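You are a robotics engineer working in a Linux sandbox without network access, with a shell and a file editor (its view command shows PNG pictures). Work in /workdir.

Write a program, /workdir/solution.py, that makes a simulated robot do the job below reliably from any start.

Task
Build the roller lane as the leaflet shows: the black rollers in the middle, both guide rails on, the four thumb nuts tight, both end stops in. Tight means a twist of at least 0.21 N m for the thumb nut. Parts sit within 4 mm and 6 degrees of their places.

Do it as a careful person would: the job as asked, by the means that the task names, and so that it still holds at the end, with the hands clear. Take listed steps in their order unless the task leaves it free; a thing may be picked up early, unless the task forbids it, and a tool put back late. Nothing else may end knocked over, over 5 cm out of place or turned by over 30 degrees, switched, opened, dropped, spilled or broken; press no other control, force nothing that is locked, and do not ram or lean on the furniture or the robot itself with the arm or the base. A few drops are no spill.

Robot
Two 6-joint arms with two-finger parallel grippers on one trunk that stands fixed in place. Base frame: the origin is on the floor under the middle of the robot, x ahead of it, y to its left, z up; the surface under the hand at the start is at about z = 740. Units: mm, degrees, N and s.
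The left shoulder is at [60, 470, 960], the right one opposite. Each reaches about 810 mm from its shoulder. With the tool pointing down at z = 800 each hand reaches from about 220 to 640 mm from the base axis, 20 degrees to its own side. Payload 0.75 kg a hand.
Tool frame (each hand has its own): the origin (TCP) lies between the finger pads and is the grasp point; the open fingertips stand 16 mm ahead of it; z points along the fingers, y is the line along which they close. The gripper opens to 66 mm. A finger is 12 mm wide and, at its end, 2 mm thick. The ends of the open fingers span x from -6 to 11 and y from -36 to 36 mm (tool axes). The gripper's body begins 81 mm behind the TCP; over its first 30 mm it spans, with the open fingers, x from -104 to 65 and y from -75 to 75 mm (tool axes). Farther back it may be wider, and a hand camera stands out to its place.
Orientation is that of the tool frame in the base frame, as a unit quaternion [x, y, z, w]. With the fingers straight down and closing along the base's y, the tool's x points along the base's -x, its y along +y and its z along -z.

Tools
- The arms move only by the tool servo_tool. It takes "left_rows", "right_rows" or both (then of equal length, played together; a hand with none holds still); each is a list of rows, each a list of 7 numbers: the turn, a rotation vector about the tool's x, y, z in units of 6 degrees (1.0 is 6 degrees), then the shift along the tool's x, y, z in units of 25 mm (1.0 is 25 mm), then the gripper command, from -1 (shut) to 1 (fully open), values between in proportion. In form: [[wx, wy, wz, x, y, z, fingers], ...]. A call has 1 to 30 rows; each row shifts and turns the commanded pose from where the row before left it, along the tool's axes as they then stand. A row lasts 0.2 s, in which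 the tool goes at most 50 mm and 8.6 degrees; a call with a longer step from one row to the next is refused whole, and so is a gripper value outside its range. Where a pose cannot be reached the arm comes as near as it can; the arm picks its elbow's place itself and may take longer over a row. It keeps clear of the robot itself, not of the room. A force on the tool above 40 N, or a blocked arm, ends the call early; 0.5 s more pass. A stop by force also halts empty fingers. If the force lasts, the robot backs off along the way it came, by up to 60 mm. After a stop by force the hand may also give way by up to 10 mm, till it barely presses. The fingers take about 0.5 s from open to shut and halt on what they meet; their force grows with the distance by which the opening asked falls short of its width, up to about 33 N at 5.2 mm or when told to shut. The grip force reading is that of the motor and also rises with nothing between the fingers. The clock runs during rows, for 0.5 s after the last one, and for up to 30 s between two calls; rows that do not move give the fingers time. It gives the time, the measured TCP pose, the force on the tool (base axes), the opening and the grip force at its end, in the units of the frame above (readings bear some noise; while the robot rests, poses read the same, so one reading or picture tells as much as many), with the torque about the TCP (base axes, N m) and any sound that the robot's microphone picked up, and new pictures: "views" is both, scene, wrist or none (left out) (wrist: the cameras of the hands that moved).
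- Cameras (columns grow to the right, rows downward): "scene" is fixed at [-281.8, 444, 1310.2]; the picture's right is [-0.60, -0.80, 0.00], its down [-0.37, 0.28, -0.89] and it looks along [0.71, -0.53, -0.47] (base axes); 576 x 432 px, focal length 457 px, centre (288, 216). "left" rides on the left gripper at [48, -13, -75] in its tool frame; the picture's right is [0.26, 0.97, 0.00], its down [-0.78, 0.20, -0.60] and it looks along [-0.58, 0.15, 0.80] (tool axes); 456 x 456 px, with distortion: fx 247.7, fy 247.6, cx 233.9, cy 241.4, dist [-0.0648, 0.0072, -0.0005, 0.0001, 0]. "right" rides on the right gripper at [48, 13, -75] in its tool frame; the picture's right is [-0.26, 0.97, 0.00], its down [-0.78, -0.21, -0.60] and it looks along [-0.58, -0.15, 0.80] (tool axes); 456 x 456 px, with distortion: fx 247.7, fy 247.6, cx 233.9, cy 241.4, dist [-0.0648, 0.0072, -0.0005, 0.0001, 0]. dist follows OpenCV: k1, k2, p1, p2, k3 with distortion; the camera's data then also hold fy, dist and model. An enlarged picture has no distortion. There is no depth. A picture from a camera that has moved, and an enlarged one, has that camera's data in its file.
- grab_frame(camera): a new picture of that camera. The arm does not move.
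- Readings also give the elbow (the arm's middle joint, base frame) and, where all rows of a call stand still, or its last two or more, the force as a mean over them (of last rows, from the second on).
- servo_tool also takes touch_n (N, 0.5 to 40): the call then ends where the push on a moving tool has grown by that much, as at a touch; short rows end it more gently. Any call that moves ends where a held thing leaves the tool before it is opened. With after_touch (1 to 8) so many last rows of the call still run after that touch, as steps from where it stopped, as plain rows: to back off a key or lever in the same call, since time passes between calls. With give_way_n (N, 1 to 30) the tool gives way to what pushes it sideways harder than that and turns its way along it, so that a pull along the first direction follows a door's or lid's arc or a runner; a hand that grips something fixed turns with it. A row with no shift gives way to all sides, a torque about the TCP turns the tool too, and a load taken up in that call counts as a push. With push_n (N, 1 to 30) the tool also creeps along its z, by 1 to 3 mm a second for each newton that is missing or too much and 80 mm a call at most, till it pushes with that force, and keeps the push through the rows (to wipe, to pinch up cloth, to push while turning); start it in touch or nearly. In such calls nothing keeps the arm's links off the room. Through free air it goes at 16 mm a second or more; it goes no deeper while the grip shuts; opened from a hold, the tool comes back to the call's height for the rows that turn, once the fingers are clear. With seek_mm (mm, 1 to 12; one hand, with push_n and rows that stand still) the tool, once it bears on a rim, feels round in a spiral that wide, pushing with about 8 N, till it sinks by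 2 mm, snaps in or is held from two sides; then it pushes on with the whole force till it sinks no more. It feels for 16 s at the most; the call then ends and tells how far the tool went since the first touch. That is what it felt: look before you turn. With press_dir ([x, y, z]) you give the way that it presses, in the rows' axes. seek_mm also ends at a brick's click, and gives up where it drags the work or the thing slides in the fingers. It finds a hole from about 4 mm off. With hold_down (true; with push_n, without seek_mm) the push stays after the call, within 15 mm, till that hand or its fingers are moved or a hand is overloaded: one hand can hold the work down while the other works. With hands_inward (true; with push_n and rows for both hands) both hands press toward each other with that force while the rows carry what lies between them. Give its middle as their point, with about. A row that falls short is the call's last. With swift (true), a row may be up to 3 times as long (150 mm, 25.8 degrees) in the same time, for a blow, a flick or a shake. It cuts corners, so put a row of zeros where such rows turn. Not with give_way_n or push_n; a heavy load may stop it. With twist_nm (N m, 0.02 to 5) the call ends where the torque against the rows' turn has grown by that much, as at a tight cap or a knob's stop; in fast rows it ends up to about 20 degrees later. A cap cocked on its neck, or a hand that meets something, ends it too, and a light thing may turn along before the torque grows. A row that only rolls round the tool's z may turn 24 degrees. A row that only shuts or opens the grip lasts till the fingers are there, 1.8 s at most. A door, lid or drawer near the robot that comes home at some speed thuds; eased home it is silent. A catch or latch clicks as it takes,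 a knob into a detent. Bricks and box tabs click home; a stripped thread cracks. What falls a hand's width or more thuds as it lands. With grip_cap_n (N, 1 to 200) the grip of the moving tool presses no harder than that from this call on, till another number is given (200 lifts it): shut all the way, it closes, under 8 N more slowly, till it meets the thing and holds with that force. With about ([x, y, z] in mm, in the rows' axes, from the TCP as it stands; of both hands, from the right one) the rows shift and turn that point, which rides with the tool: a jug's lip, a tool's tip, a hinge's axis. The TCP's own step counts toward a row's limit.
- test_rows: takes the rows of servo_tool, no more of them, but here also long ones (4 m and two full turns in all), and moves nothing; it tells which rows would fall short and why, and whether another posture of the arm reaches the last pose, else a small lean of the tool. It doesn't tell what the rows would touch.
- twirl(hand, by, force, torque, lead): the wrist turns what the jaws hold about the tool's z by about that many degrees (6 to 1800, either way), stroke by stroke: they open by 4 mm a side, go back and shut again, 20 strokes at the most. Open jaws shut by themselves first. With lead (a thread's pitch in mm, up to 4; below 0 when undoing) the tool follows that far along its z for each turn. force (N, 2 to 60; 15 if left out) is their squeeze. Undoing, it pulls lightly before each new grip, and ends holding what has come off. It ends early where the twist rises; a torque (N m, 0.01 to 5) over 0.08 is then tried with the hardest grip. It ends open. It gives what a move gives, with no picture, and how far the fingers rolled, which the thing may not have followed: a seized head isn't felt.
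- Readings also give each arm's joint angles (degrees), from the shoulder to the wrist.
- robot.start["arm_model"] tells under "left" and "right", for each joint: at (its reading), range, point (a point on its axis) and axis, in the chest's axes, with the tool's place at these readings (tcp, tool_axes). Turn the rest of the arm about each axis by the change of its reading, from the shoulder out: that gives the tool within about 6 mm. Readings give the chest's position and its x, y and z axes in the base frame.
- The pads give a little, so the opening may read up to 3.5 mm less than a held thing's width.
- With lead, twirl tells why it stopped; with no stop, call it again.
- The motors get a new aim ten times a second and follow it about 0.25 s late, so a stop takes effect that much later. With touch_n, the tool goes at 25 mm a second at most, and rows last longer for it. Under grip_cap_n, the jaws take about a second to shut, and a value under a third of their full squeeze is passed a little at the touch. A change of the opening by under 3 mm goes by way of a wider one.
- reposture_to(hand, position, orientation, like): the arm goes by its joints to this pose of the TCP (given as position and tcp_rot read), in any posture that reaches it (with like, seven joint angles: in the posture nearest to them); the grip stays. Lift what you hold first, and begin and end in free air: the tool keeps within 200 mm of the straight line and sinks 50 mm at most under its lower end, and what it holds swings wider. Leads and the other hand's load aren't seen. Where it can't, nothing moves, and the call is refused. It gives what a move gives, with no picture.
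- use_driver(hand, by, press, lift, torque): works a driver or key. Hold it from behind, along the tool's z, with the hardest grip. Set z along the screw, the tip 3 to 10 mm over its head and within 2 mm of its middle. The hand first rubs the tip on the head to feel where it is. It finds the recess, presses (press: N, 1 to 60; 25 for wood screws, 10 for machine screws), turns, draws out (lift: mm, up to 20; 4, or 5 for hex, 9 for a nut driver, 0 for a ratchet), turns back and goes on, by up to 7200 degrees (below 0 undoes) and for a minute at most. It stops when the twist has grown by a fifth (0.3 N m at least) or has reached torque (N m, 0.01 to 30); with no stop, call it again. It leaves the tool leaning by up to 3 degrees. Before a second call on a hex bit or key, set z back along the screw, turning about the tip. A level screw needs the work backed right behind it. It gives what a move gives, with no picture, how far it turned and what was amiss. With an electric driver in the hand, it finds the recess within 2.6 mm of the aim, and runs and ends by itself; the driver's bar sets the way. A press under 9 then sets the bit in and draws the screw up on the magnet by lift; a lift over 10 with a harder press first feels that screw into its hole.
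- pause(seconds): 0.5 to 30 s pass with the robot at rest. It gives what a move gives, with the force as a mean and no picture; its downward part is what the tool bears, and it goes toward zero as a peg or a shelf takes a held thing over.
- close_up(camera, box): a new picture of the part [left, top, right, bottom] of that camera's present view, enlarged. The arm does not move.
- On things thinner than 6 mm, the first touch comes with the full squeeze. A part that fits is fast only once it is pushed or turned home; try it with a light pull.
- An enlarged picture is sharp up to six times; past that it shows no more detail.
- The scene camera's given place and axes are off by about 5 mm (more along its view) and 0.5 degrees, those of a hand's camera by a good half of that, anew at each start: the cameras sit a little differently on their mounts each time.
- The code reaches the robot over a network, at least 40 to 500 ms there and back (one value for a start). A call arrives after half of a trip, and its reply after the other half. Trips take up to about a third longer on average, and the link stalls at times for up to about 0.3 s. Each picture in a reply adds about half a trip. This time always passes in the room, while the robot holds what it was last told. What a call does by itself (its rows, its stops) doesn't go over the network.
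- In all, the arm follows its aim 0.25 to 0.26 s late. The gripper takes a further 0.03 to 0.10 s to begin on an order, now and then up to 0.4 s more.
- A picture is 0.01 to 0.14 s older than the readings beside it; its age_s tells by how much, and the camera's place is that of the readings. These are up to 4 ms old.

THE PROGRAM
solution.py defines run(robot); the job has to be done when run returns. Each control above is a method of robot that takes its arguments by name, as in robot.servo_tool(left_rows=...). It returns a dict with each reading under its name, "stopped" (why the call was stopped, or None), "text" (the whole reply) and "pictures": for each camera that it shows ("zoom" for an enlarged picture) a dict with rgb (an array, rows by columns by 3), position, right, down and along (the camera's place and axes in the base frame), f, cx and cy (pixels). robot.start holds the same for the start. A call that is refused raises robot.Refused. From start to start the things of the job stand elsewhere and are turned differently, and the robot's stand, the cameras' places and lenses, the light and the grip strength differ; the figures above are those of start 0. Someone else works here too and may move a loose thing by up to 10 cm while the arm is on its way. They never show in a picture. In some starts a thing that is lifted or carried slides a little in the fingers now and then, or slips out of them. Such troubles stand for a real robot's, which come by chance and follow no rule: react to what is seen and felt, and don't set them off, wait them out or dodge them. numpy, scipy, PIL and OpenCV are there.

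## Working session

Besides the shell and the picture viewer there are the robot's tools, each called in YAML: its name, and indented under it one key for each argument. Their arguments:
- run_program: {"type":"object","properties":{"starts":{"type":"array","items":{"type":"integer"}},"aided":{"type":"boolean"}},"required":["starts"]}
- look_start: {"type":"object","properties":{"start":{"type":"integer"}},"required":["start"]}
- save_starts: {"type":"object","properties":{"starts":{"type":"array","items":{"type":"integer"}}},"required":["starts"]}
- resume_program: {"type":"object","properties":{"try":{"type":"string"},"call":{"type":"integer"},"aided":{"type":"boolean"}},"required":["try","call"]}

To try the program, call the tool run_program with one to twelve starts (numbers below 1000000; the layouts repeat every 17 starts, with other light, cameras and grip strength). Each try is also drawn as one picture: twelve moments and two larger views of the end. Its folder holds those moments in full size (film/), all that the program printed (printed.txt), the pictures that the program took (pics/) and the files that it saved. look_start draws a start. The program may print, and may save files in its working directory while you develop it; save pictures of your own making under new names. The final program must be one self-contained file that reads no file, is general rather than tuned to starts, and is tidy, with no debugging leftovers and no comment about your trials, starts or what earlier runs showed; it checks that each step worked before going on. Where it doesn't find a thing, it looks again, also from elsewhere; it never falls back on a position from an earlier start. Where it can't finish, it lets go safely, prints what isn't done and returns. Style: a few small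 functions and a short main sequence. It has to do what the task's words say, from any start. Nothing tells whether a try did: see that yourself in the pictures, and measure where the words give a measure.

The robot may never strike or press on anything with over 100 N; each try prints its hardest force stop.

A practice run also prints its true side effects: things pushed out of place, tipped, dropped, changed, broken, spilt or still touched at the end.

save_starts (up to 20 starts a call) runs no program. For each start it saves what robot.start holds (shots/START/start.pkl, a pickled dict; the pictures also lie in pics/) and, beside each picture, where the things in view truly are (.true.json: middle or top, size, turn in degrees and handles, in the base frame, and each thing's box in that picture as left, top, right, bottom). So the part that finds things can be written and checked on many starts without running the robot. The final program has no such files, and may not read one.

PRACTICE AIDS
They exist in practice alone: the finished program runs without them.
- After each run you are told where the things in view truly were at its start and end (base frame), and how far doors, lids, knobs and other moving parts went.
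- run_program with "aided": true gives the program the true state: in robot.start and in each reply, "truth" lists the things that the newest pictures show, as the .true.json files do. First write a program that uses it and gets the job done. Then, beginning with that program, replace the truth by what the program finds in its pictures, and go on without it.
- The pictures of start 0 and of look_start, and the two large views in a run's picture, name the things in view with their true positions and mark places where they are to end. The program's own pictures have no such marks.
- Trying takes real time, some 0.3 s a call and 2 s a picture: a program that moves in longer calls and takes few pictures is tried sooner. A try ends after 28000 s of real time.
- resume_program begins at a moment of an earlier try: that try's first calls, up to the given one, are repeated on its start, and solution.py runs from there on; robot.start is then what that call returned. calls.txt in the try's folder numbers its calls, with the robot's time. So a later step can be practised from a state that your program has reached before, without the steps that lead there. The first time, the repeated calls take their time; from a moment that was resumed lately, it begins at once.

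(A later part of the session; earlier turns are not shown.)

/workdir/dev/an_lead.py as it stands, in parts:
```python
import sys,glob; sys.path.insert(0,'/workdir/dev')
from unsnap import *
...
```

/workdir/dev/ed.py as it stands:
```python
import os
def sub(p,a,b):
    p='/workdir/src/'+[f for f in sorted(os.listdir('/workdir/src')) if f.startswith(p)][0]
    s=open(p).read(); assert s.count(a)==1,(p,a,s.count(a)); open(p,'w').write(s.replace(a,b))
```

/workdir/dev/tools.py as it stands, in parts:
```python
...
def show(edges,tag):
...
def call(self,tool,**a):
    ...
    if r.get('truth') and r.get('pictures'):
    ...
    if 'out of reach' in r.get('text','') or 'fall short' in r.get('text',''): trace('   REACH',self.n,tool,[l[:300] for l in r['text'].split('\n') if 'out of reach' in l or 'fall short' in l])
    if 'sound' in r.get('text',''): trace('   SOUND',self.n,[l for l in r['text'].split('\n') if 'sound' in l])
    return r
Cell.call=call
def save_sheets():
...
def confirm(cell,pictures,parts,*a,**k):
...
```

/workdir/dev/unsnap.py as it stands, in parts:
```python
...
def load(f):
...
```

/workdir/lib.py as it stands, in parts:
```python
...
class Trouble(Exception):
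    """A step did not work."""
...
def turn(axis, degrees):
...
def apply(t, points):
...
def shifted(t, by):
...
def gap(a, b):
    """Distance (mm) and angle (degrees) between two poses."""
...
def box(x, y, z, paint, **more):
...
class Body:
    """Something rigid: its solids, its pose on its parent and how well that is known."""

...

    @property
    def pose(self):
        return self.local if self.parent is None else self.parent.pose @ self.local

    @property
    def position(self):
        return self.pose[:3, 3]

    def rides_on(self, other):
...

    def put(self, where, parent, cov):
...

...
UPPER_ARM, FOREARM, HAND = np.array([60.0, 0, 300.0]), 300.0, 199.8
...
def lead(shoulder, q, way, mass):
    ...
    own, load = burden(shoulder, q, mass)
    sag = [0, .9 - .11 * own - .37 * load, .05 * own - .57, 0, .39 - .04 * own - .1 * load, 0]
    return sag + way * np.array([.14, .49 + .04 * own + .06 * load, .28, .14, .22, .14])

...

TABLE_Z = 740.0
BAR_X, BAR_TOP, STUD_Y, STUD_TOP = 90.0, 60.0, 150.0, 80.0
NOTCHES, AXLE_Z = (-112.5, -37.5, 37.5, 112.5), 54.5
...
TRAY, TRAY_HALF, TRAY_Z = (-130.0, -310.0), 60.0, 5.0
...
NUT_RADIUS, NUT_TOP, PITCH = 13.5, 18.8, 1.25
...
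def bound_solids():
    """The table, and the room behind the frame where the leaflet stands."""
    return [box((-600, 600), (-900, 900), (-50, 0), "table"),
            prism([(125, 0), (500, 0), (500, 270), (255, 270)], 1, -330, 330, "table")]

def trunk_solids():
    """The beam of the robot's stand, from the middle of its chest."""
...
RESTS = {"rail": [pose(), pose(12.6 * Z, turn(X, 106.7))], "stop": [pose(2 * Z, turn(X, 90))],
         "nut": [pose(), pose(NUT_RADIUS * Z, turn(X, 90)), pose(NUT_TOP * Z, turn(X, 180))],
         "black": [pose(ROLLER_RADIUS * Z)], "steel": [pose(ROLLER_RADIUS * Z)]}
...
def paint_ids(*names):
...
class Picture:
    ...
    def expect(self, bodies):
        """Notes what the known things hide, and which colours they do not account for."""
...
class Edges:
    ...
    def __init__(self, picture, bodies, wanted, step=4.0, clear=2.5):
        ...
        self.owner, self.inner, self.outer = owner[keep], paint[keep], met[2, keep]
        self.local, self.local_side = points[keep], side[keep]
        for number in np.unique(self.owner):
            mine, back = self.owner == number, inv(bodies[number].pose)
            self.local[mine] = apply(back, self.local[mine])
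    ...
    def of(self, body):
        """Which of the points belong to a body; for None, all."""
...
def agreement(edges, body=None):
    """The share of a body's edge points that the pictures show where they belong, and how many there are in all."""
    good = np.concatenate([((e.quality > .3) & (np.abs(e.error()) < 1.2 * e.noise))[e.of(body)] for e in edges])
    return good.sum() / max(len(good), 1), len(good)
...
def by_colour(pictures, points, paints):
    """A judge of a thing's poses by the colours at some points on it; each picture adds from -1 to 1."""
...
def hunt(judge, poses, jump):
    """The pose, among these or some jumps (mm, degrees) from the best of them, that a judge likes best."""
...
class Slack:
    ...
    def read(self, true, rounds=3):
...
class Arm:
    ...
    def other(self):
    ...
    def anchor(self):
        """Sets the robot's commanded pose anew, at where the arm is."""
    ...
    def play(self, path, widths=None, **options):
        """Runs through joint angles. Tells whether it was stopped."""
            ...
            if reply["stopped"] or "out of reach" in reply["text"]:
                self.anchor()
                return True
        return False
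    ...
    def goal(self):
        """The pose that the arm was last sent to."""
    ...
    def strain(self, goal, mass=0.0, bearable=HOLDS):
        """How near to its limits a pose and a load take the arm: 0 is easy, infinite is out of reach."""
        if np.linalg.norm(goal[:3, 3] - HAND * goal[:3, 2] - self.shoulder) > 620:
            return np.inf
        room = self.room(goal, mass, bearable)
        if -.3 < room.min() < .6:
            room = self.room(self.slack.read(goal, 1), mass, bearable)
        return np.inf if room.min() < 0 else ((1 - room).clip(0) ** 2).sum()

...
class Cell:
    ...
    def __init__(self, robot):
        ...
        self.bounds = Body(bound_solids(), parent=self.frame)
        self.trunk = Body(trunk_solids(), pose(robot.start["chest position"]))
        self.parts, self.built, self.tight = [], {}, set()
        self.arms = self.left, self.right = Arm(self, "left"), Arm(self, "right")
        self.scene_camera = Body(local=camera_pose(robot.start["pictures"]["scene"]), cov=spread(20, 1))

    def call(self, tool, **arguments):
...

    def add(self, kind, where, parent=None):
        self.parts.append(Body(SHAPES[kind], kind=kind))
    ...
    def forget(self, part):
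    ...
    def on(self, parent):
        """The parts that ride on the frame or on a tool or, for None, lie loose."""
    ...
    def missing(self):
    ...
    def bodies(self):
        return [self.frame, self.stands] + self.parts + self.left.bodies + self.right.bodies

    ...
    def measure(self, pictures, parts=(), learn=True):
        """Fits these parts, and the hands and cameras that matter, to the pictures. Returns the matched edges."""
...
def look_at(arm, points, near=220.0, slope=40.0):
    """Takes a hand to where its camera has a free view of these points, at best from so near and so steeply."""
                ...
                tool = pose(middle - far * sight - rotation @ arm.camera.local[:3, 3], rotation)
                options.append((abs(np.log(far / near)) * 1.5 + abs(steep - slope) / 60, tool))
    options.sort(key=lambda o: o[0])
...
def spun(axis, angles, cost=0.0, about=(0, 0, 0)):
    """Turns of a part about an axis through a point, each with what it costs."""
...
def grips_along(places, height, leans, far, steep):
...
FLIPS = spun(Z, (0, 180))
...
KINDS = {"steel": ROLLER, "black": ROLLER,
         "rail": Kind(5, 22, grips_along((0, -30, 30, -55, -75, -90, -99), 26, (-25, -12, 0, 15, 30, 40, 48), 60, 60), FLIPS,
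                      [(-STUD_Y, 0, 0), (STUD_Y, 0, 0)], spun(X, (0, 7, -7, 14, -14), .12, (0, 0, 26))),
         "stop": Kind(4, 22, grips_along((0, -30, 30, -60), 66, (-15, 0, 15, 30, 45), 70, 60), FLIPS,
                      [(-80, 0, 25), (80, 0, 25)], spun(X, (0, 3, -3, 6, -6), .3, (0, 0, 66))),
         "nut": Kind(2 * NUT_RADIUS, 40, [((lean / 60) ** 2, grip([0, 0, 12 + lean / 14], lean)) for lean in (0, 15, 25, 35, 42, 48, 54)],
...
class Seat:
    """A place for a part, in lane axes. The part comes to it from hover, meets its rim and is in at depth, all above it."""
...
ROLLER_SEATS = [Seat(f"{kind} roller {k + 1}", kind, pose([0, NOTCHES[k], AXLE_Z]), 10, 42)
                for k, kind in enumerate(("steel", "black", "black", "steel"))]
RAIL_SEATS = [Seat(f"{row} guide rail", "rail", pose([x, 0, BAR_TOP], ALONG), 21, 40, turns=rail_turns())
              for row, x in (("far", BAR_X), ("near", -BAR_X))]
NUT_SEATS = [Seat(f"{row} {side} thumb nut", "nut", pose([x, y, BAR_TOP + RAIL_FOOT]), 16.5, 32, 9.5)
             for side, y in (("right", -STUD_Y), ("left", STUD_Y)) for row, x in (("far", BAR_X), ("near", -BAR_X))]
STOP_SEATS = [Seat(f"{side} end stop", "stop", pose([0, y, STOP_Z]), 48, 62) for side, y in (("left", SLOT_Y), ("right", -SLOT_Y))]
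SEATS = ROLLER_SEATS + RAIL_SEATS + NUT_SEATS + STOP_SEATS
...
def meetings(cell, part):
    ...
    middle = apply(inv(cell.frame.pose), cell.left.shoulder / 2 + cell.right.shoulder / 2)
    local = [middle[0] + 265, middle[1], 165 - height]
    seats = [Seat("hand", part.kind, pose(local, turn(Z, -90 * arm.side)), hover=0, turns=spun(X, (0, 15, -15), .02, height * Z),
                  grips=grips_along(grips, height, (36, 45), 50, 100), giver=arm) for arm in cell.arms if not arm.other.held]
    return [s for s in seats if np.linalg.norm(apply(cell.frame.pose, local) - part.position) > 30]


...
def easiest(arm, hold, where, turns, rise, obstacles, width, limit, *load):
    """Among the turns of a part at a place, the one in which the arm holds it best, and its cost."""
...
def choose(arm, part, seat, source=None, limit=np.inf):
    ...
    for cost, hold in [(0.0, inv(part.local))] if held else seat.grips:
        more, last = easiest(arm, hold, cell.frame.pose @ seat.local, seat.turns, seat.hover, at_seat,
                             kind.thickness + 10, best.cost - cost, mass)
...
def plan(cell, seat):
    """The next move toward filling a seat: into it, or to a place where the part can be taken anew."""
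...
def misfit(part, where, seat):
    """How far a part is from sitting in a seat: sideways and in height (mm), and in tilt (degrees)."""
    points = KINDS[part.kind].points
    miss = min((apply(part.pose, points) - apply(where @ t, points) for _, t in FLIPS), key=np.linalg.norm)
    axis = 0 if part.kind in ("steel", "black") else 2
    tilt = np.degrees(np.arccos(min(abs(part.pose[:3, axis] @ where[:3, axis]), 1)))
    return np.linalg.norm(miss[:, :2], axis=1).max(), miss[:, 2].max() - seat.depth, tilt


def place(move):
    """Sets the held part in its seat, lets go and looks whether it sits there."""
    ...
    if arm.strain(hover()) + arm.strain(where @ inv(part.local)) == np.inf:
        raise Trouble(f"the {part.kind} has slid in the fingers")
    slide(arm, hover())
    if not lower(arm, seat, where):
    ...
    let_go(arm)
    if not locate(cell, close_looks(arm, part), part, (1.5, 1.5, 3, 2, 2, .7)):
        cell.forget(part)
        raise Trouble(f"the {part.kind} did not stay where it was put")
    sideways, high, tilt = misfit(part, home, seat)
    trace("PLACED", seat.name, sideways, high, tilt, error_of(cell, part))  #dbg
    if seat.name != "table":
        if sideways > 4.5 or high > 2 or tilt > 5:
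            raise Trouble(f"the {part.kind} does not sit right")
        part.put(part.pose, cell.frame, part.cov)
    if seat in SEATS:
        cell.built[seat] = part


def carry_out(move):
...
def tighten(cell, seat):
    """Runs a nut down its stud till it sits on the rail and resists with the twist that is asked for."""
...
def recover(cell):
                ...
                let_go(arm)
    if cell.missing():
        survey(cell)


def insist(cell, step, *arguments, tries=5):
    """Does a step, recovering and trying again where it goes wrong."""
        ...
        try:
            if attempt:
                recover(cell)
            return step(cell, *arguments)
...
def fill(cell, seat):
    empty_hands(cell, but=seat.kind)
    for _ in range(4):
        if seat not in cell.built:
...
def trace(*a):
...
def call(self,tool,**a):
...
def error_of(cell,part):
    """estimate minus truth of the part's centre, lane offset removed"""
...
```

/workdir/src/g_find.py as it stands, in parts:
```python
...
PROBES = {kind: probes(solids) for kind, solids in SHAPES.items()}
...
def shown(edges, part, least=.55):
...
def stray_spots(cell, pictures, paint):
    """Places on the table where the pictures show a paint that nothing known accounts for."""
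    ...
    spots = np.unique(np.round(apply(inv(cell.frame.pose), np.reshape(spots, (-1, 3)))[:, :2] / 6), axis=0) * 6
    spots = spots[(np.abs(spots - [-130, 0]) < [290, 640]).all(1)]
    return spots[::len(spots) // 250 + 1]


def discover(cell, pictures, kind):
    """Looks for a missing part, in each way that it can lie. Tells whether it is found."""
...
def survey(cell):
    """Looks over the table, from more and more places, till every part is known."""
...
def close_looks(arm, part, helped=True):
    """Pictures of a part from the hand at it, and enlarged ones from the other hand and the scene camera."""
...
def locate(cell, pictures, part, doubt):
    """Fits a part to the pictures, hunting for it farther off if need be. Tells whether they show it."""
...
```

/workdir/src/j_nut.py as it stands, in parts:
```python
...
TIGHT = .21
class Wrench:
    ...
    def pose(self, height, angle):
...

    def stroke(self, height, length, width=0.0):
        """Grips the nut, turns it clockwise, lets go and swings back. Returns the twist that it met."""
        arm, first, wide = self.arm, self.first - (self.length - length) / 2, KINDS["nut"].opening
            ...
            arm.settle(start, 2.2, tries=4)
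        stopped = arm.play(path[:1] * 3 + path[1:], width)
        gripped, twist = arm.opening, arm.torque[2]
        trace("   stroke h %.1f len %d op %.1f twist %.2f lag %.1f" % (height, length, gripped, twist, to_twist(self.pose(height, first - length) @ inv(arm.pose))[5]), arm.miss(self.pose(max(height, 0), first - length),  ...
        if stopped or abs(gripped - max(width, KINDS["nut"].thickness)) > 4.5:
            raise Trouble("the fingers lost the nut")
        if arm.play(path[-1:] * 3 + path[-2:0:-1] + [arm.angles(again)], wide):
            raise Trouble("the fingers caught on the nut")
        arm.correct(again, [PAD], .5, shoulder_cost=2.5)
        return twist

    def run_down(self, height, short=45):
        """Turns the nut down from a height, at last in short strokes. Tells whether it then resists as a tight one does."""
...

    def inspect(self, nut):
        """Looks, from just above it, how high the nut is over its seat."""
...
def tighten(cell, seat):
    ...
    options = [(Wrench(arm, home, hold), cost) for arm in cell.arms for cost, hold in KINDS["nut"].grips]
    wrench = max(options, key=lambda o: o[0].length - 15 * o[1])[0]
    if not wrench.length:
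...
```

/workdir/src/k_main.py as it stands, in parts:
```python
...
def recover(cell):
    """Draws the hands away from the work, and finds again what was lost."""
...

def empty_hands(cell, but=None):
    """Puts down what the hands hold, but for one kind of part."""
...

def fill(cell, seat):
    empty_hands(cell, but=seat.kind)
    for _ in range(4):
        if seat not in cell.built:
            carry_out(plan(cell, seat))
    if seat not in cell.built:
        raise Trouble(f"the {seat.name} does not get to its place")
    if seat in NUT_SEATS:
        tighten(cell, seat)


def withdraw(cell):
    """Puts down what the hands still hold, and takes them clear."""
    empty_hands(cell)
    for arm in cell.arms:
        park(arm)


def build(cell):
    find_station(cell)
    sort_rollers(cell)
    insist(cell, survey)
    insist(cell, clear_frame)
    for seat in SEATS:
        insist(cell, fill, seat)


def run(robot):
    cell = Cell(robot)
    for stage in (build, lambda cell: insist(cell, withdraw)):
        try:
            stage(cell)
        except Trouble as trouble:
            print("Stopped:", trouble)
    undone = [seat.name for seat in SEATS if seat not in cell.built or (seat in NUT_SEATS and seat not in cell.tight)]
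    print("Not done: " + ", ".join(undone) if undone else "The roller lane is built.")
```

View /tmp/m.png

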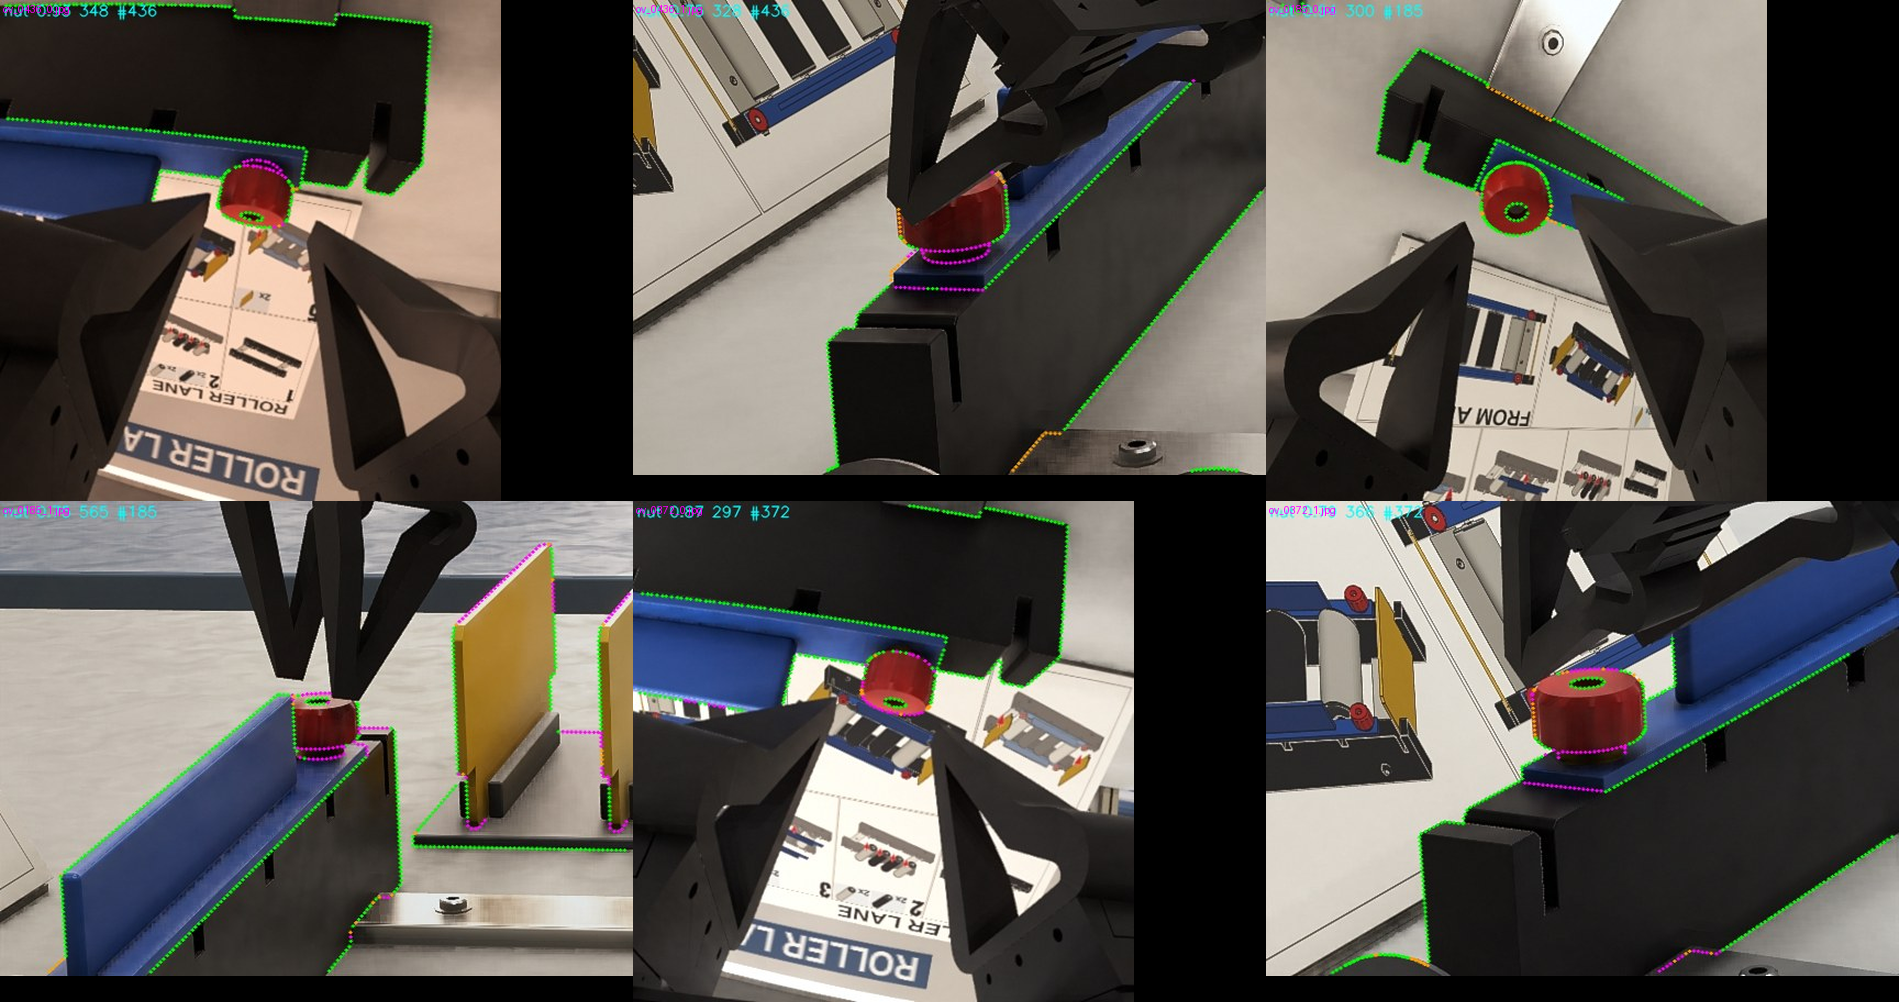

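```bash
cd /workdir; for f in runs/015_start1/trace.txt runs/019_start8/trace.txt; do echo == $f; grep -B6 -A4 "held thing left" $f | cut -c1-200; done; grep -h "SOUND" runs/*/trace.txt | cut -c1-200 | sort | uniq -c | sort -rn | head; grep -c "^MOVE" runs/*/trace.txt | grep -v ":0" | tr '\n' ' '; grep -h "^locate" runs/02*/trace.txt | awk '{print}' | python3 -c "
import sys,re,numpy as np
for l in sys.stdin:
    v=np.array(l.split('[')[1].split(']')[0].split(),float)
    if np.abs(v[:3]).max()>3.5 or np.abs(v[3:]).max()>3.5: print(l.strip()[:150])"
```

```text
== runs/015_start1/trace.txt
   stroke h 0.8 op 4.8 twist 0.41 lag -1.2 [ 2.66 21.34  1.58] [-0.59  0.43 -0.07]
   stroke h 0.3 op 18.1 twist 0.42 lag -1.7 [ 1.78 17.04  1.51] [-1.19  0.65  0.08]
TURNED 5590 h pred 0 seen 1.21 [[0.81 72] [0.59 24]] [[505.00 -200.00 813.00] -87.00 0]
   stroke h 1.2 op 19.4 twist 0.32 lag -0.9 [ 2.   15.92  3.06] [0.03 0.34 0.07]
   STOP 268 servo_tool stopped in row 21 (right hand): the force on the tool passed its limit at 40 N (the readings are from after the stop); the commanded pose is now the measured one
   stroke h 0.8 op 0.0 twist 0.01 lag -5.5 [ 0.14 23.11  1.18] [ 0.23 -1.17 -1.7 ]
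   STOP 270 servo_tool stopped in row 21 (right hand): the held thing left the tool; the commanded pose is now the measured one
   stroke h 0.3 op 0.3 twist -0.02 lag -7.0 [-1.51 23.46  0.92] [-0.45  0.64 -1.25]
TURNED 5980 h pred 0 seen 1.22 [[0.84 72] [0.54 21]] [[505.00 -200.00 813.00] -88.00 0]
   stroke h 1.2 op 19.1 twist 0.36 lag -0.9 [ 1.96 16.23  3.17] [-0.37  2.34  0.07]
   stroke h 0.8 op 18.1 twist 0.44 lag -1.2 [ 2.05 16.62  1.01] [-0.26 -1.83 -0.8 ]
== runs/019_start8/trace.txt
travel right 10 0.00 [-0.02  0.79 -0.4  -0.11  0.74  0.13]
travel right 22 0.00 [-0.11 -0.73 -0.49  0.18  0.87 -0.5 ]
travel left 19 0.00 [ 0.1   0.06 -0.08 -0.39  0.67  0.52]
sight black [-0.57 -0.15 -0.02  0.09  0.25 -0.02] [1.00 132] 
sight black [ 0.16  0.17 -0.46  0.    0.06  0.15] [1.00 157] 
gripped black [-0.69  0.28  0.21  0.    0.02 -0.04] 48.90
   STOP 85 servo_tool stopped in row 19 (left hand): the held thing left the tool; the commanded pose is now the measured one
skip 330 the left arm was stopped on its way
travel left 8 0.00 [ 0.24  0.31 -0.25 -0.34  0.16 -0.68]
travel left 16 0.00 [ 0.69  1.81 -2.52  0.16  1.24 -0.15]
travel left 8 0.00 [ 0.46  1.42 -0.87  0.2   0.04 -0.64]
runs/016_start0/trace.txt:7 runs/016_start13/trace.txt:5 runs/016_start8/trace.txt:13 runs/018_start0/trace.txt:8 runs/018_start12/trace.txt:17 runs/018_start13/trace.txt:12 runs/018_start8/trace.txt:11 runs/021_start0/trace.txt:5 runs/021_start1/trace.txt:6 runs/021_start12/trace.txt:16 runs/021_start13/trace.txt:6 runs/023_start1/trace.txt:12 runs/023_start10/trace.txt:6 runs/023_start13/trace.txt:9 runs/023_start2/trace.txt:7 locate rail [-6.35 -0.57  0.13  0.77  0.86 -1.06] [[0.76 85] [0.68 144] [1.00 87]]
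locate steel [ 0.22  0.06 -3.58 -0.61 -0.16 -0.22] [[0.97 155] [0.80 240] [0.84 102]]
locate rail [ 0.76 -3.71 -3.95 -1.27  0.47 -0.14] [[0.91 120] [0.86 80] [0.57 124]]
locate stop [-1.74  2.38  2.63  4.14  0.02 -0.01] [[0.83 77] [0.90 162] [0.99 135]]
```

```bash
cd /workdir; sed -n '80,88p' runs/019_start8/calls.txt; python3 - <<'E'
import pickle,numpy as np
np.set_printoptions(precision=1,suppress=True)
L=pickle.load(open('runs/019_start8/log.pkl','rb'))
for e in L:
    if 78<=e['n']<=87: l=e['left']; print(e['n'],e.get('t'),l['rows'],l['pose'][:3,3],l['op'],l['q'],l['held'],l['F'])
E
cat dev/x_band.py | head -40
```

```text
80 156.4 s grab_frame
81 158.5 s servo_tool
82 159.4 s servo_tool
83 161.1 s servo_tool
84 163.2 s servo_tool
85 167.9 s servo_tool
86 170.3 s servo_tool
87 171.8 s servo_tool
88 173.4 s servo_tool
78 155.5 5 [516.8 338.7 811. ] 66.1 [ -17.4   41.7   75.9    5.    69.3 -114.4] None [ 1.9 -1.7  2.6]
79 156.3 1 [517.8 339.5 809.6] 66.1 [ -17.4   41.8   75.9    5.2   69.  -114.8] None [ 1.5 -0.2  3. ]
81 158.5 5 [517.9 340.5 785.8] 66.1 [ -17.2   44.4   76.1    5.2   66.3 -115.1] None [ 2.6 -1.1  3.1]
82 159.4 1 [517.5 340.4 781.1] 66.1 [ -17.2   44.8   76.4    5.4   65.6 -115.7] None [2.9 0.  2. ]
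83 161.1 2 [517.7 340.5 780.8] 48.9 [ -17.2   44.8   76.4    5.4   65.5 -115.7] None [ 4.6 -1.2  8.2]
84 163.2 7 [514.  340.2 804.7] 48.9 [ -17.5   42.7   75.3    5.3   70.1 -115.4] black [-1.1  0.6 -8.1]
85 167.9 27 [394.7 306.6 924.4] 0.0 [-23.6  11.9 101.3  -3.7  69.9 -29. ] black [-6.7  2.4 -0.4]
86 170.3 8 [503.4 392.  899.1] 0.0 [-7.  27.5 82.3 -7.1 72.6 -0.4] black [-9.   1.7 -1.5]
87 171.8 4 [519.  377.8 931.9] 0.0 [-8.  25.  80.  -8.2 71.4 -1.7] black [ 3.3  0.3 -2.5]
BAND=[]
def raw(arm,c,n=4):
    start=joints(arm.shoulder,arm.command); rows=[]
    for k in range(n):
        T=links(arm.shoulder,start+(c-start)*(k+1)/n)[0]; v=to_twist(inv(arm.command)@T); arm.command=T
        rows.append(np.r_[v[3:]/6,v[:3]/25,np.clip(arm.width/33-1,-1,1)].tolist())
    r=arm.cell.call('servo_tool',**{arm.name+'_rows':rows})
    if r['stopped']: arm.command=arm.read
    return r['stopped']
def sweeps(arm):
    for hor,az,tilt,z in ((330,30,0,900),(450,10,0,900),(540,50,0,910),(620,40,25,900),(680,45,45,900),(560,60,10,960)):
        R=turn(Z,-arm.side*az)@turn(Y,-tilt)@np.diag([-1.,1,-1])
        T=pose(arm.shoulder*[1,1,0]+turn(Z,-arm.side*az)@[hor,0,z],R)
        try: travel(arm,T)
        except Trouble as t: trace('skip',hor,t); continue
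        q=arm.target.copy(); bias=np.array([0,-2. if arm.held else -.8,0,0,0,0])
        for s in (-1,1,-1,1):
            st=raw(arm,q+bias+s*np.array([1,3,1.5,1.5,1.5,1.5]))
            BAND.append(dict(arm=arm.name,held=arm.held.kind if arm.held else None,s=s,c=joints(arm.shoulder,arm.command),C=arm.command.copy(),q=arm.q.copy(),qi=joints(arm.shoulder,arm.read),F=arm.force,stopped=st,shoulder=arm.shoulder,hor=hor))
        arm.aim=arm.target=arm.q
    park(arm)
def build(cell):
    for a in cell.arms: a.command=pose(a.read[:3,3],np.diag([-1.,1,-1]))
    try:
        find_station(cell); sort_rollers(cell)
        sweeps(cell.left); sweeps(cell.right)
        kind='steel' if cell.frame.position[0]<520 else 'black'
        part=min((p for p in cell.parts if p.kind==kind),key=lambda p:p.position[0])
        take(choose(cell.left,part,Seat('x',kind,pose([0,112.5,100]))))
        sweeps(cell.left)
    finally: pickle.dump(BAND,open('band.pkl','wb'))
def withdraw(cell): pass
```

View /workdir/runs/019_start8/film.png

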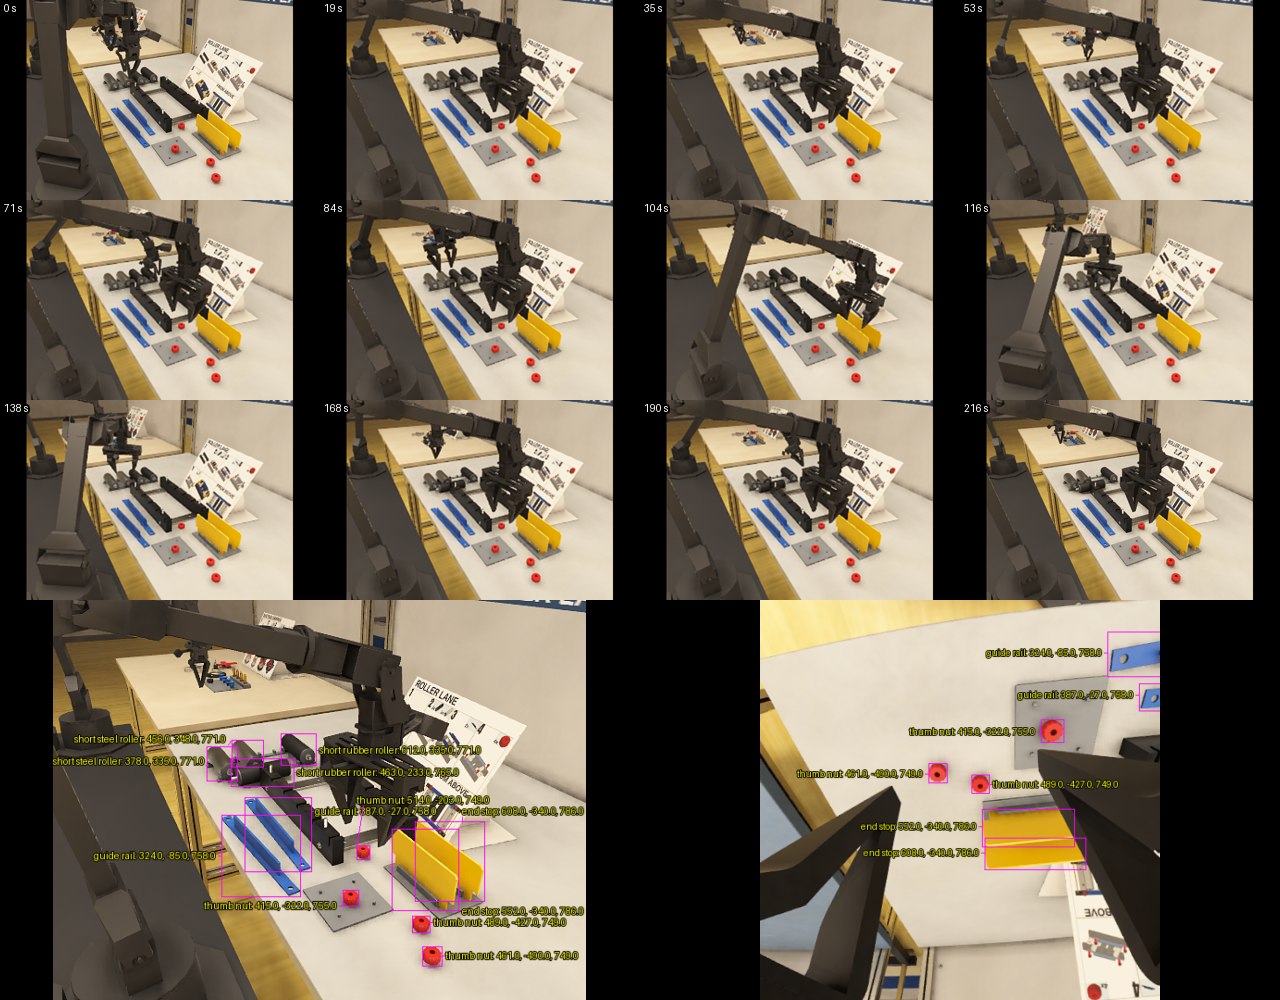

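```bash
cd /workdir; cp -r src /tmp/src_bak_024; cat > /tmp/e.py <<'E'
import sys; sys.path.insert(0,'/workdir/dev')
from ed import sub
sub('b_k','''    sag = [0, .9 - .11 * own - .37 * load, .05 * own - .57, 0, .39 - .04 * own - .1 * load, 0]
    return sag + way * np.array([.14, .49 + .04 * own + .06 * load, .28, .14, .22, .14])''',
'''    sag = [0, -.3 - .085 * own - .28 * load, -.3 - .15 * load, 0, -.05, 0]
    return sag + way * np.array([.15, .45 + .045 * own + .07 * load, .33, .14, .22, .14])''')
sub('b_m','''def trunk_solids():''','''def beyond_solids():
    """What is seen past the near edge of the table, where no colour can be told beforehand."""
    return [box((-3000, TABLE_EDGE), (-3000, 3000), (-2, -1), "hand", sharp=False)]


def trunk_solids():''')
sub('b_m','TABLE_Z = 740.0\n','TABLE_Z, TABLE_EDGE = 740.0, -255.0\n')
sub('b_m','box((-600, 600), (-900, 900), (-50, 0), "table")','box((-600, 600), (-900, 900), (-50, 0), "table")')
sub('c_','''        self.local, self.local_side = points[keep], side[keep]
''','''        self.local, self.local_side = points[keep], side[keep]
        self.telling = ~np.isin([self.inner, self.outer], paint_ids("brass")).any(0)
''')
sub('c_','[e.of(body)] for e in edges])','[e.of(body) & e.telling] for e in edges])')
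sub('d_','''                self.anchor()
                return True''','''                for arm in self.cell.arms:
                    arm.anchor()
                return True''')
sub('d_','''        if np.linalg.norm(goal[:3, 3] - HAND * goal[:3, 2] - self.shoulder) > 620:
            return np.inf
        room = self.room(goal, mass, bearable)
        if -.3 < room.min() < .6:
            room = self.room(self.slack.read(goal, 1), mass, bearable)
        return''','''        if np.linalg.norm(goal[:3, 3] - HAND * goal[:3, 2] - self.shoulder) > 635:
            return np.inf
        room = self.room(self.slack.read(goal, 1), mass, bearable)
        return''')
sub('e_','''        self.trunk =''','''        self.beyond = Body(beyond_solids(), parent=self.frame)
        self.trunk =''')
sub('e_','return [self.frame, self.stands] + self.parts + self.left','return [self.frame, self.stands, self.beyond] + self.parts + self.left')
sub('e_','''        self.parts, self.built, self.tight = [], {}, set()
''','''        self.parts, self.built, self.tight = [], {}, set()
        self.setbacks, self.dice = 0, np.random.default_rng(0)
''')
sub('e_','''    def add(self,''','''    def whim(self):
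        """A random cost, which makes the choices differ after a setback."""
        return self.dice.uniform(0, .5 * min(self.setbacks, 3))

    def add(self,''')
sub('f_','abs(steep - slope) / 60, tool))','abs(steep - slope) / 60 + cell.whim(), tool))')
sub('h_','''        more, last = easiest(arm, hold,''','''        cost += cell.whim()
        more, last = easiest(arm, hold,''')
sub('h_','''    local = [middle[0] + 265, middle[1], 165 - height]
    seats = [Seat("hand", part.kind, pose(local, turn(Z, -90 * arm.side)), hover=0, turns=spun(X, (0, 15, -15), .02, height * Z),
                  grips=grips_along(grips, height, (36, 45), 50, 100), giver=arm) for arm in cell.arms if not arm.other.held]
    return [s for s in seats if np.linalg.norm(apply(cell.frame.pose, local) - part.position) > 30]
''','''    seats = []
    for x in middle[0] + np.array([265, 320, 375]):
        turns = [(cost + max(TABLE_EDGE + 90 - x, 0) / 60, t) for cost, t in spun(X, (0, 15, -15), .02, height * Z)]
        seats += [Seat("hand", part.kind, pose([x, middle[1], 165 - height], turn(Z, -90 * arm.side)), hover=0, turns=turns,
                       grips=grips_along(grips, height, (36, 45), 50, 100), giver=arm) for arm in cell.arms if not arm.other.held]
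    return seats if all(gap(cell.frame.pose @ s.local, part.pose)[0] > 35 for s in seats) else []
''')
# place / claim
sub('i_','''def place(move):''','''def sits(part, where, seat):
    sideways, high, tilt = misfit(part, where, seat)
    return sideways < 4.5 and high < 2 and tilt < 5.5


def claim(cell):
    """Counts as built the parts that sit in their seats."""
    for seat in SEATS:
        for part in cell.on(None) + cell.on(cell.frame):
            if seat not in cell.built and part.kind == seat.kind and sits(part, cell.frame.pose @ seat.local, seat):
                part.put(part.pose, cell.frame, part.cov)
                cell.built[seat] = part


def place(move):''')
sub('i_','''        raise Trouble(f"the {part.kind} has slid in the fingers")
''','''        return
''')
sub('i_','''    if not locate(cell, close_looks(arm, part), part, (1.5, 1.5, 3, 2, 2, .7)):
        cell.forget(part)
        raise Trouble(f"the {part.kind} did not stay where it was put")
    sideways, high, tilt = misfit(part, home, seat)
    trace("PLACED", seat.name, sideways, high, tilt, error_of(cell, part))  #dbg
    if seat.name != "table":
        if sideways > 4.5 or high > 2 or tilt > 5:
            raise Trouble(f"the {part.kind} does not sit right")
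        part.put(part.pose, cell.frame, part.cov)
    if seat in SEATS:
        cell.built[seat] = part
''','''    for _ in range(3):
        if not locate(cell, close_looks(arm, part), part, (1.5, 1.5, 3, 4, 2, .7)):
            cell.forget(part)
            raise Trouble(f"the {part.kind} did not stay where it was put")
        trace("PLACED", seat.name, misfit(part, home, seat), error_of(cell, part))  #dbg
        if seat.name == "table" or sits(part, home, seat):
            return claim(cell)
        cell.call("pause", seconds=10)
    raise Trouble(f"the {part.kind} does not sit right")
''')
sub('i_','''    miss = min((apply(part.pose, points) - apply(where @ t, points) for _, t in FLIPS), key=np.linalg.norm)
    axis = 0 if part.kind in ("steel", "black") else 2
    tilt = np.degrees(np.arccos(min(abs(part.pose[:3, axis] @ where[:3, axis]), 1)))
''','''    miss = min((apply(part.pose, points) - apply(where @ t, points) for _, t in FLIPS), key=np.linalg.norm)
    along = abs(part.pose[:3, 0] @ where[:3, 0]) if part.kind in ("steel", "black") else part.pose[2, 2]
    tilt = np.degrees(np.arccos(np.clip(along, -1, 1)))
''')
# nut
sub('j_','''    def stroke(self, height, length, width=0.0):
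        """Grips the nut, turns it clockwise, lets go and swings back. Returns the twist that it met."""''',
'''    def stroke(self, height, length, width=0.0, halting=False):
        """Grips the nut, turns it clockwise, lets go and swings back. Returns the twists at its halts and at its end."""''')
sub('j_','''        stopped = arm.play(path[:1] * 3 + path[1:], width)
        gripped, twist = arm.opening, arm.torque[2]
''','''        twists = []
        for leg in [path[:1] * 3 + path[1:2]] + [[q] for q in path[2:]] if halting else [path[:1] * 3 + path[1:]]:
            if arm.play(leg, width) or abs(arm.opening - max(width, KINDS["nut"].thickness)) > 4.5:
                raise Trouble("the fingers lost the nut")
            twists.append(arm.torque[2])
        gripped, twist = arm.opening, max(twists)  #dbg
        if halting: trace("   halts", width, twists)  #dbg
''')
sub('j_','''        if stopped or abs(gripped - max(width, KINDS["nut"].thickness)) > 4.5:
            raise Trouble("the fingers lost the nut")
''','')
sub('j_','''        return twist

''','''        return twists

''')
s=open('/workdir/src/j_nut.py').read()
a=s.index('    def run_down'); b=s.index('    def inspect')
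s=s[:a]+'''    def run_down(self, height):
        """Turns the nut down from a height, at last in short strokes. Tells whether it then resists as a tight one does."""
        short, twist, firm = min(44, self.length), 0, 0
        while height > -.3 and (height > .7 or twist < 2 * TIGHT):
            length = self.length if height > .7 else short
            twist = self.stroke(height, length)[0]
            height -= PITCH * length / 360
        friction = np.mean(self.stroke(height, short, KINDS["nut"].opening, halting=True))
        for _ in range(8):
            firm = firm + 1 if max(self.stroke(height, short, halting=True)) - friction > TIGHT else 0
            if firm == 2:
                return True
        return False

'''+s[b:]
open('/workdir/src/j_nut.py','w').write(s)
sub('j_','key=lambda o: o[0].length - 15 * o[1])[0]','key=lambda o: o[0].length * (1 - cell.whim() / 2) - 15 * o[1])[0]')
sub('k_','''def insist(cell, step, *arguments, tries=5):''','''def insist(cell, step, *arguments, tries=7):''')
sub('k_','''        try:
            if attempt:''','''        cell.setbacks = max(attempt - 1, 0)
        try:
            if attempt:''')
sub('k_','''    if cell.missing():
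        survey(cell)
''','''    if cell.missing():
        survey(cell)
        claim(cell)
''')
sub('k_','for _ in range(4):','for _ in range(6):')
E
python3 /tmp/e.py; grep -n "SEATS\b" src/g_find.py; sed -n '/^def stray_spots/,/^def survey/p' src/g_find.py | head -5
```

```text
def stray_spots(cell, pictures, paint):
    """Places on the table where the pictures show a paint that nothing known accounts for."""
    spots = []
    for picture in pictures:
        rows, columns = np.nonzero(picture.vote[paint] > .6)
```

```bash
cd /workdir; cat > /tmp/e.py <<'E'
import sys; sys.path.insert(0,'/workdir/dev')
from ed import sub
sub('g_','''    spots = spots[(np.abs(spots - [-130, 0]) < [290, 640]).all(1)]
''','''    spots = spots[(spots > [TABLE_EDGE - 10, -660]).all(1) & (spots < [160, 660]).all(1)]
''')
s=open('/workdir/src/g_find.py').read()
a=s.index('def discover'); b=s.index('def survey')
s=s[:a]+'''def guesses(cell, pictures, kind):
    """The likeliest poses of a missing part: in a seat, and on the table in each way that it can lie."""
    points, paints = PROBES[kind]
    places = [seat.local for seat in SEATS if seat.kind == kind and seat not in cell.built]
    places = [cell.frame.pose @ shifted(place, up * Z) for place in places for up in (0, 4, 8)[:1 + 2 * (kind == "nut")]]
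    if places:
        yield 0, places[by_colour(pictures, points, paints)(np.array(places)).argmax()]
    spots = stray_spots(cell, pictures, paints[0])
    floors = TRAY_Z * (np.abs(spots - TRAY) < TRAY_HALF).all(1)
    turns = np.array([pose(rotation=turn(Z, a)) for a in range(0, 360, 60 if kind == "nut" else 8)])
    for rank, rest in enumerate(RESTS[kind] if len(spots) else []):
        poses = np.concatenate([cell.frame.pose @ pose(at) @ turns for at in np.c_[spots, floors]])
        yield rank, hunt(by_colour(pictures, apply(rest, points), paints), poses, [4, 4, 0, 0, 0, 4]) @ rest


def discover(cell, pictures, kind):
    """Looks for a missing part. Tells whether it is found."""
    for picture in pictures:
        picture.expect(cell.bodies() + [cell.bounds])
    found = []
    for rank, guess in guesses(cell, pictures, kind):
        if by_colour(pictures, *PROBES[kind])(guess[None])[0] > .2:
            part = cell.add(kind, guess)
            edges = cell.measure(pictures, [part], learn=False)
            trace("   candidate", kind, rank, part.position, agreement(edges, part))  #dbg
            if shown(edges, part):
                found.append((agreement(edges, part)[0] - .1 * (rank > 0), len(found), part))
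            cell.forget(part)
    cell.parts += [max(found)[2]] if found else []
    return bool(found)


'''+s[b:]
open('/workdir/src/g_find.py','w').write(s)
s=open('/workdir/src/k_main.py').read()
a=s.index('def insist'); b=s.index('def empty_hands')
s=s[:a]+'''def insist(cell, step, *arguments):
    """Does a step, recovering and trying again for as long as that gets the job on."""
    cell.setbacks, most = 0, cell.progress
    while True:
        try:
            if cell.setbacks:
                recover(cell)
            return step(cell, *arguments)
        except Trouble as trouble:
            trace("TROUBLE", trouble, "call", cell.n)  #dbg
            cell.setbacks, most = 1 + cell.setbacks * (cell.progress <= most), max(most, cell.progress)
            if cell.setbacks > 7:
                raise


'''+s[b:]
a=s.index('def fill'); b=s.index('def withdraw')
s=s[:a]+'''def fill(cell, seat):
    """Brings a part into a seat, in as many moves as that takes."""
    for _ in range(6):
        if seat in cell.built:
            return
        empty_hands(cell, but=seat.kind)
        carry_out(plan(cell, seat))
    raise Trouble(f"the {seat.name} does not get to its place")


def review(cell, seats):
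    """Looks from above whether the parts of a step all still sit in their seats."""
    for arm in cell.arms:
        look_at(arm, apply(cell.frame.pose, [[0, arm.side * 120, BAR_TOP]]), 300, 55)
    edges = confirm(cell, [cell.picture(arm) for arm in cell.arms], [cell.built[seat] for seat in seats])
    show(edges, "review")  #dbg
    for seat in seats:
        trace("REVIEW", seat.name, seat in cell.built and [misfit(cell.built[seat], cell.frame.pose @ seat.local, seat), agreement(edges, cell.built[seat])])  #dbg
        if seat in cell.built and not sits(cell.built[seat], cell.frame.pose @ seat.local, seat):
            cell.forget(cell.built[seat])
    if any(seat not in cell.built for seat in seats):
        raise Trouble(f"a {seats[0].kind} has left its place")


def complete(cell, seats):
    """Does one step of the leaflet."""
    for seat in seats:
        fill(cell, seat)
        if seat in NUT_SEATS and seat not in cell.tight:
            tighten(cell, seat)
    if seats is not NUT_SEATS:
        review(cell, seats)


'''+s[b:]
s=s.replace('''    for seat in SEATS:
        insist(cell, fill, seat)
''','''    for seats in (ROLLER_SEATS, RAIL_SEATS, NUT_SEATS, STOP_SEATS):
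        insist(cell, complete, seats)
''')
open('/workdir/src/k_main.py','w').write(s)
sub('e_','''    def whim(self):
        """A random cost, which makes the choices differ after a setback."""
        return self.dice.uniform(0, .5 * min(self.setbacks, 3))
''','''    @property
    def progress(self):
        return len(self.built) + len(self.tight)

    def whim(self):
        """A random cost, which makes the choices differ after repeated setbacks."""
        return self.dice.uniform(0, .5 * np.clip(self.setbacks - 1, 0, 3))
''')
s=open('/workdir/dev/tools.py').read()
s=s.replace("""    if 'sound' in r.get('text',''): trace('   SOUND',self.n,[l for l in r['text'].split('\\n') if 'sound' in l])
""","""    odd=[l[:200] for l in r.get('text','').split('\\n') if l and not l.startswith(('t:','left_','right_','chest','left joints','right joints','truth')) and tool in ('servo_tool','pause') and not r.get('stopped')]
    if odd: trace('   TEXT',self.n,odd)
""")
open('/workdir/dev/tools.py','w').write(s)
E
python3 /tmp/e.py; cat dev/fake.py
```

```text
# kinematic stand-in robot, for catching plain errors before a real run
import sys,pickle,json,numpy as np,importlib.util,os
os.environ['OMP_NUM_THREADS']='1'
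spec=importlib.util.spec_from_file_location('sol','/workdir/solution.py'); S=importlib.util.module_from_spec(spec); spec.loader.exec_module(S)
S.lead=lambda *a:np.zeros(6); S.holds=lambda *a:True
def find_station(cell):
    truth=cell.robot.start['truth']; pose,turn,Z=S.pose,S.turn,S.Z
    r1=min((t for t in truth if 'roller' in t['name']),key=lambda t:t['centre'][0])['centre']
    cell.frame.local=pose([r1[0]+167,r1[1]-335,740.])
    for t in truth:
        c=np.array(t['centre']); R=turn(Z,t['yaw']); n=t['name']
        if 'roller' in n: k,T=('steel' if 'steel' in n else 'black'),pose(c,turn(Z,90))
        elif 'rail' in n: k,T='rail',pose(c-[0,0,18],R)
        elif 'stop' in n: k,T='stop',pose(c-[0,0,41],turn(Z,90))
        elif 'nut' in n: k,T='nut',pose(c-[0,0,9],R)
        else: continue
        cell.add(k,T,None if k in ('nut','rail') else cell.frame)
    for a in cell.arms: S.park(a)
    for arm in cell.arms:
        S.look_at(arm, S.apply(cell.frame.pose, [[0, arm.side * 110, 60]]), 330,65); S.park(arm)
S.find_station=find_station; S.sort_rollers=lambda c:None
S.confirm=lambda *a:[]; S.locate=lambda *a:True; S.sight=lambda *a:None; S.show=lambda *a:None; S.error_of=lambda *a:''
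def stroke(w,h,l,width=0):
    arm=w.arm; S.slide(arm,w.pose(max(h,0),w.first)); w.n=getattr(w,'n',0)+1; return .1 if h>0 or width else .5
S.Wrench.stroke=stroke
class Fake:
    class Refused(Exception): pass
    def __init__(s,n):
        s.start=pickle.load(open(f'/workdir/shots/{n}/start.pkl','rb')); T={}
        for c in ('scene','left','right'):
            for t in json.load(open(f'/workdir/shots/{n}/pics/000_{c}.true.json'))['things']: T[(t['name'],tuple(t['centre']))]=t
        s.start['truth']=list(T.values()); s.n=0
        s.T={h:S.pose(s.start[h+'_position'],S.Rotation.from_quat(s.start[h+'_tcp_rot']).as_matrix()) for h in('left','right')}; s.op={'left':66,'right':66}
    def reply(s):
        r={'stopped':None,'text':''}; s.n+=1
        for h,sg in(('left',1),('right',-1)):
            q=S.joints(np.array([60,470.*sg,960]),s.T[h])*[-sg,1,1,-sg,1,-sg]; held=getattr(CELL[0],h).held if CELL else None
            r.update({h+'_position':s.T[h][:3,3].copy(),h+'_tcp_rot':S.Rotation.from_matrix(s.T[h][:3,:3]).as_quat(),h+'_joint angles':np.insert(q,2,0),h+'_opening':max(s.op[h],S.KINDS[held.kind].thickness if held else 0),h+'_wrist_force':[0,0,0],h+'_ft_torque':[0,0,0],h+'_finger_force':0})
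        return r
    def servo_tool(s,**a):
        for h in('left','right'):
            R=a.get(h+'_rows',[]); assert len(R)<=30
            for r in R:
                assert np.linalg.norm(r[:3])*6<=8.6 and np.linalg.norm(r[3:6])*25<=50,r
                s.T[h]=s.T[h]@S.from_twist(np.r_[np.array(r[3:6])*25,np.array(r[:3])*6]); s.op[h]=33*(r[6]+1)
        return s.reply()
    def test_rows(s,**a): return {'stopped':None,'text':'every row is in reach'}
    def twirl(s,**a): return s.reply()
    reposture_to=twirl
    pause=twirl
    def grab_frame(s,camera,**a):
        d=dict(s.start['pictures'][camera]); return {'stopped':None,'text':'','pictures':{camera:d,'zoom':d}}
    close_up=grab_frame
CELL=[]; init=S.Cell.__init__
def i2(s,r): CELL.clear(); init(s,r); CELL.append(s)
S.Cell.__init__=i2
if __name__=='__main__':
    for n in sys.argv[1:]:
        os.makedirs(f'/tmp/fake/{n}',exist_ok=True); os.chdir(f'/tmp/fake/{n}'); open('trace.txt','w')
        f=Fake(int(n)); print(n,end=' '); S.run(f); sys.stdout.flush()
```

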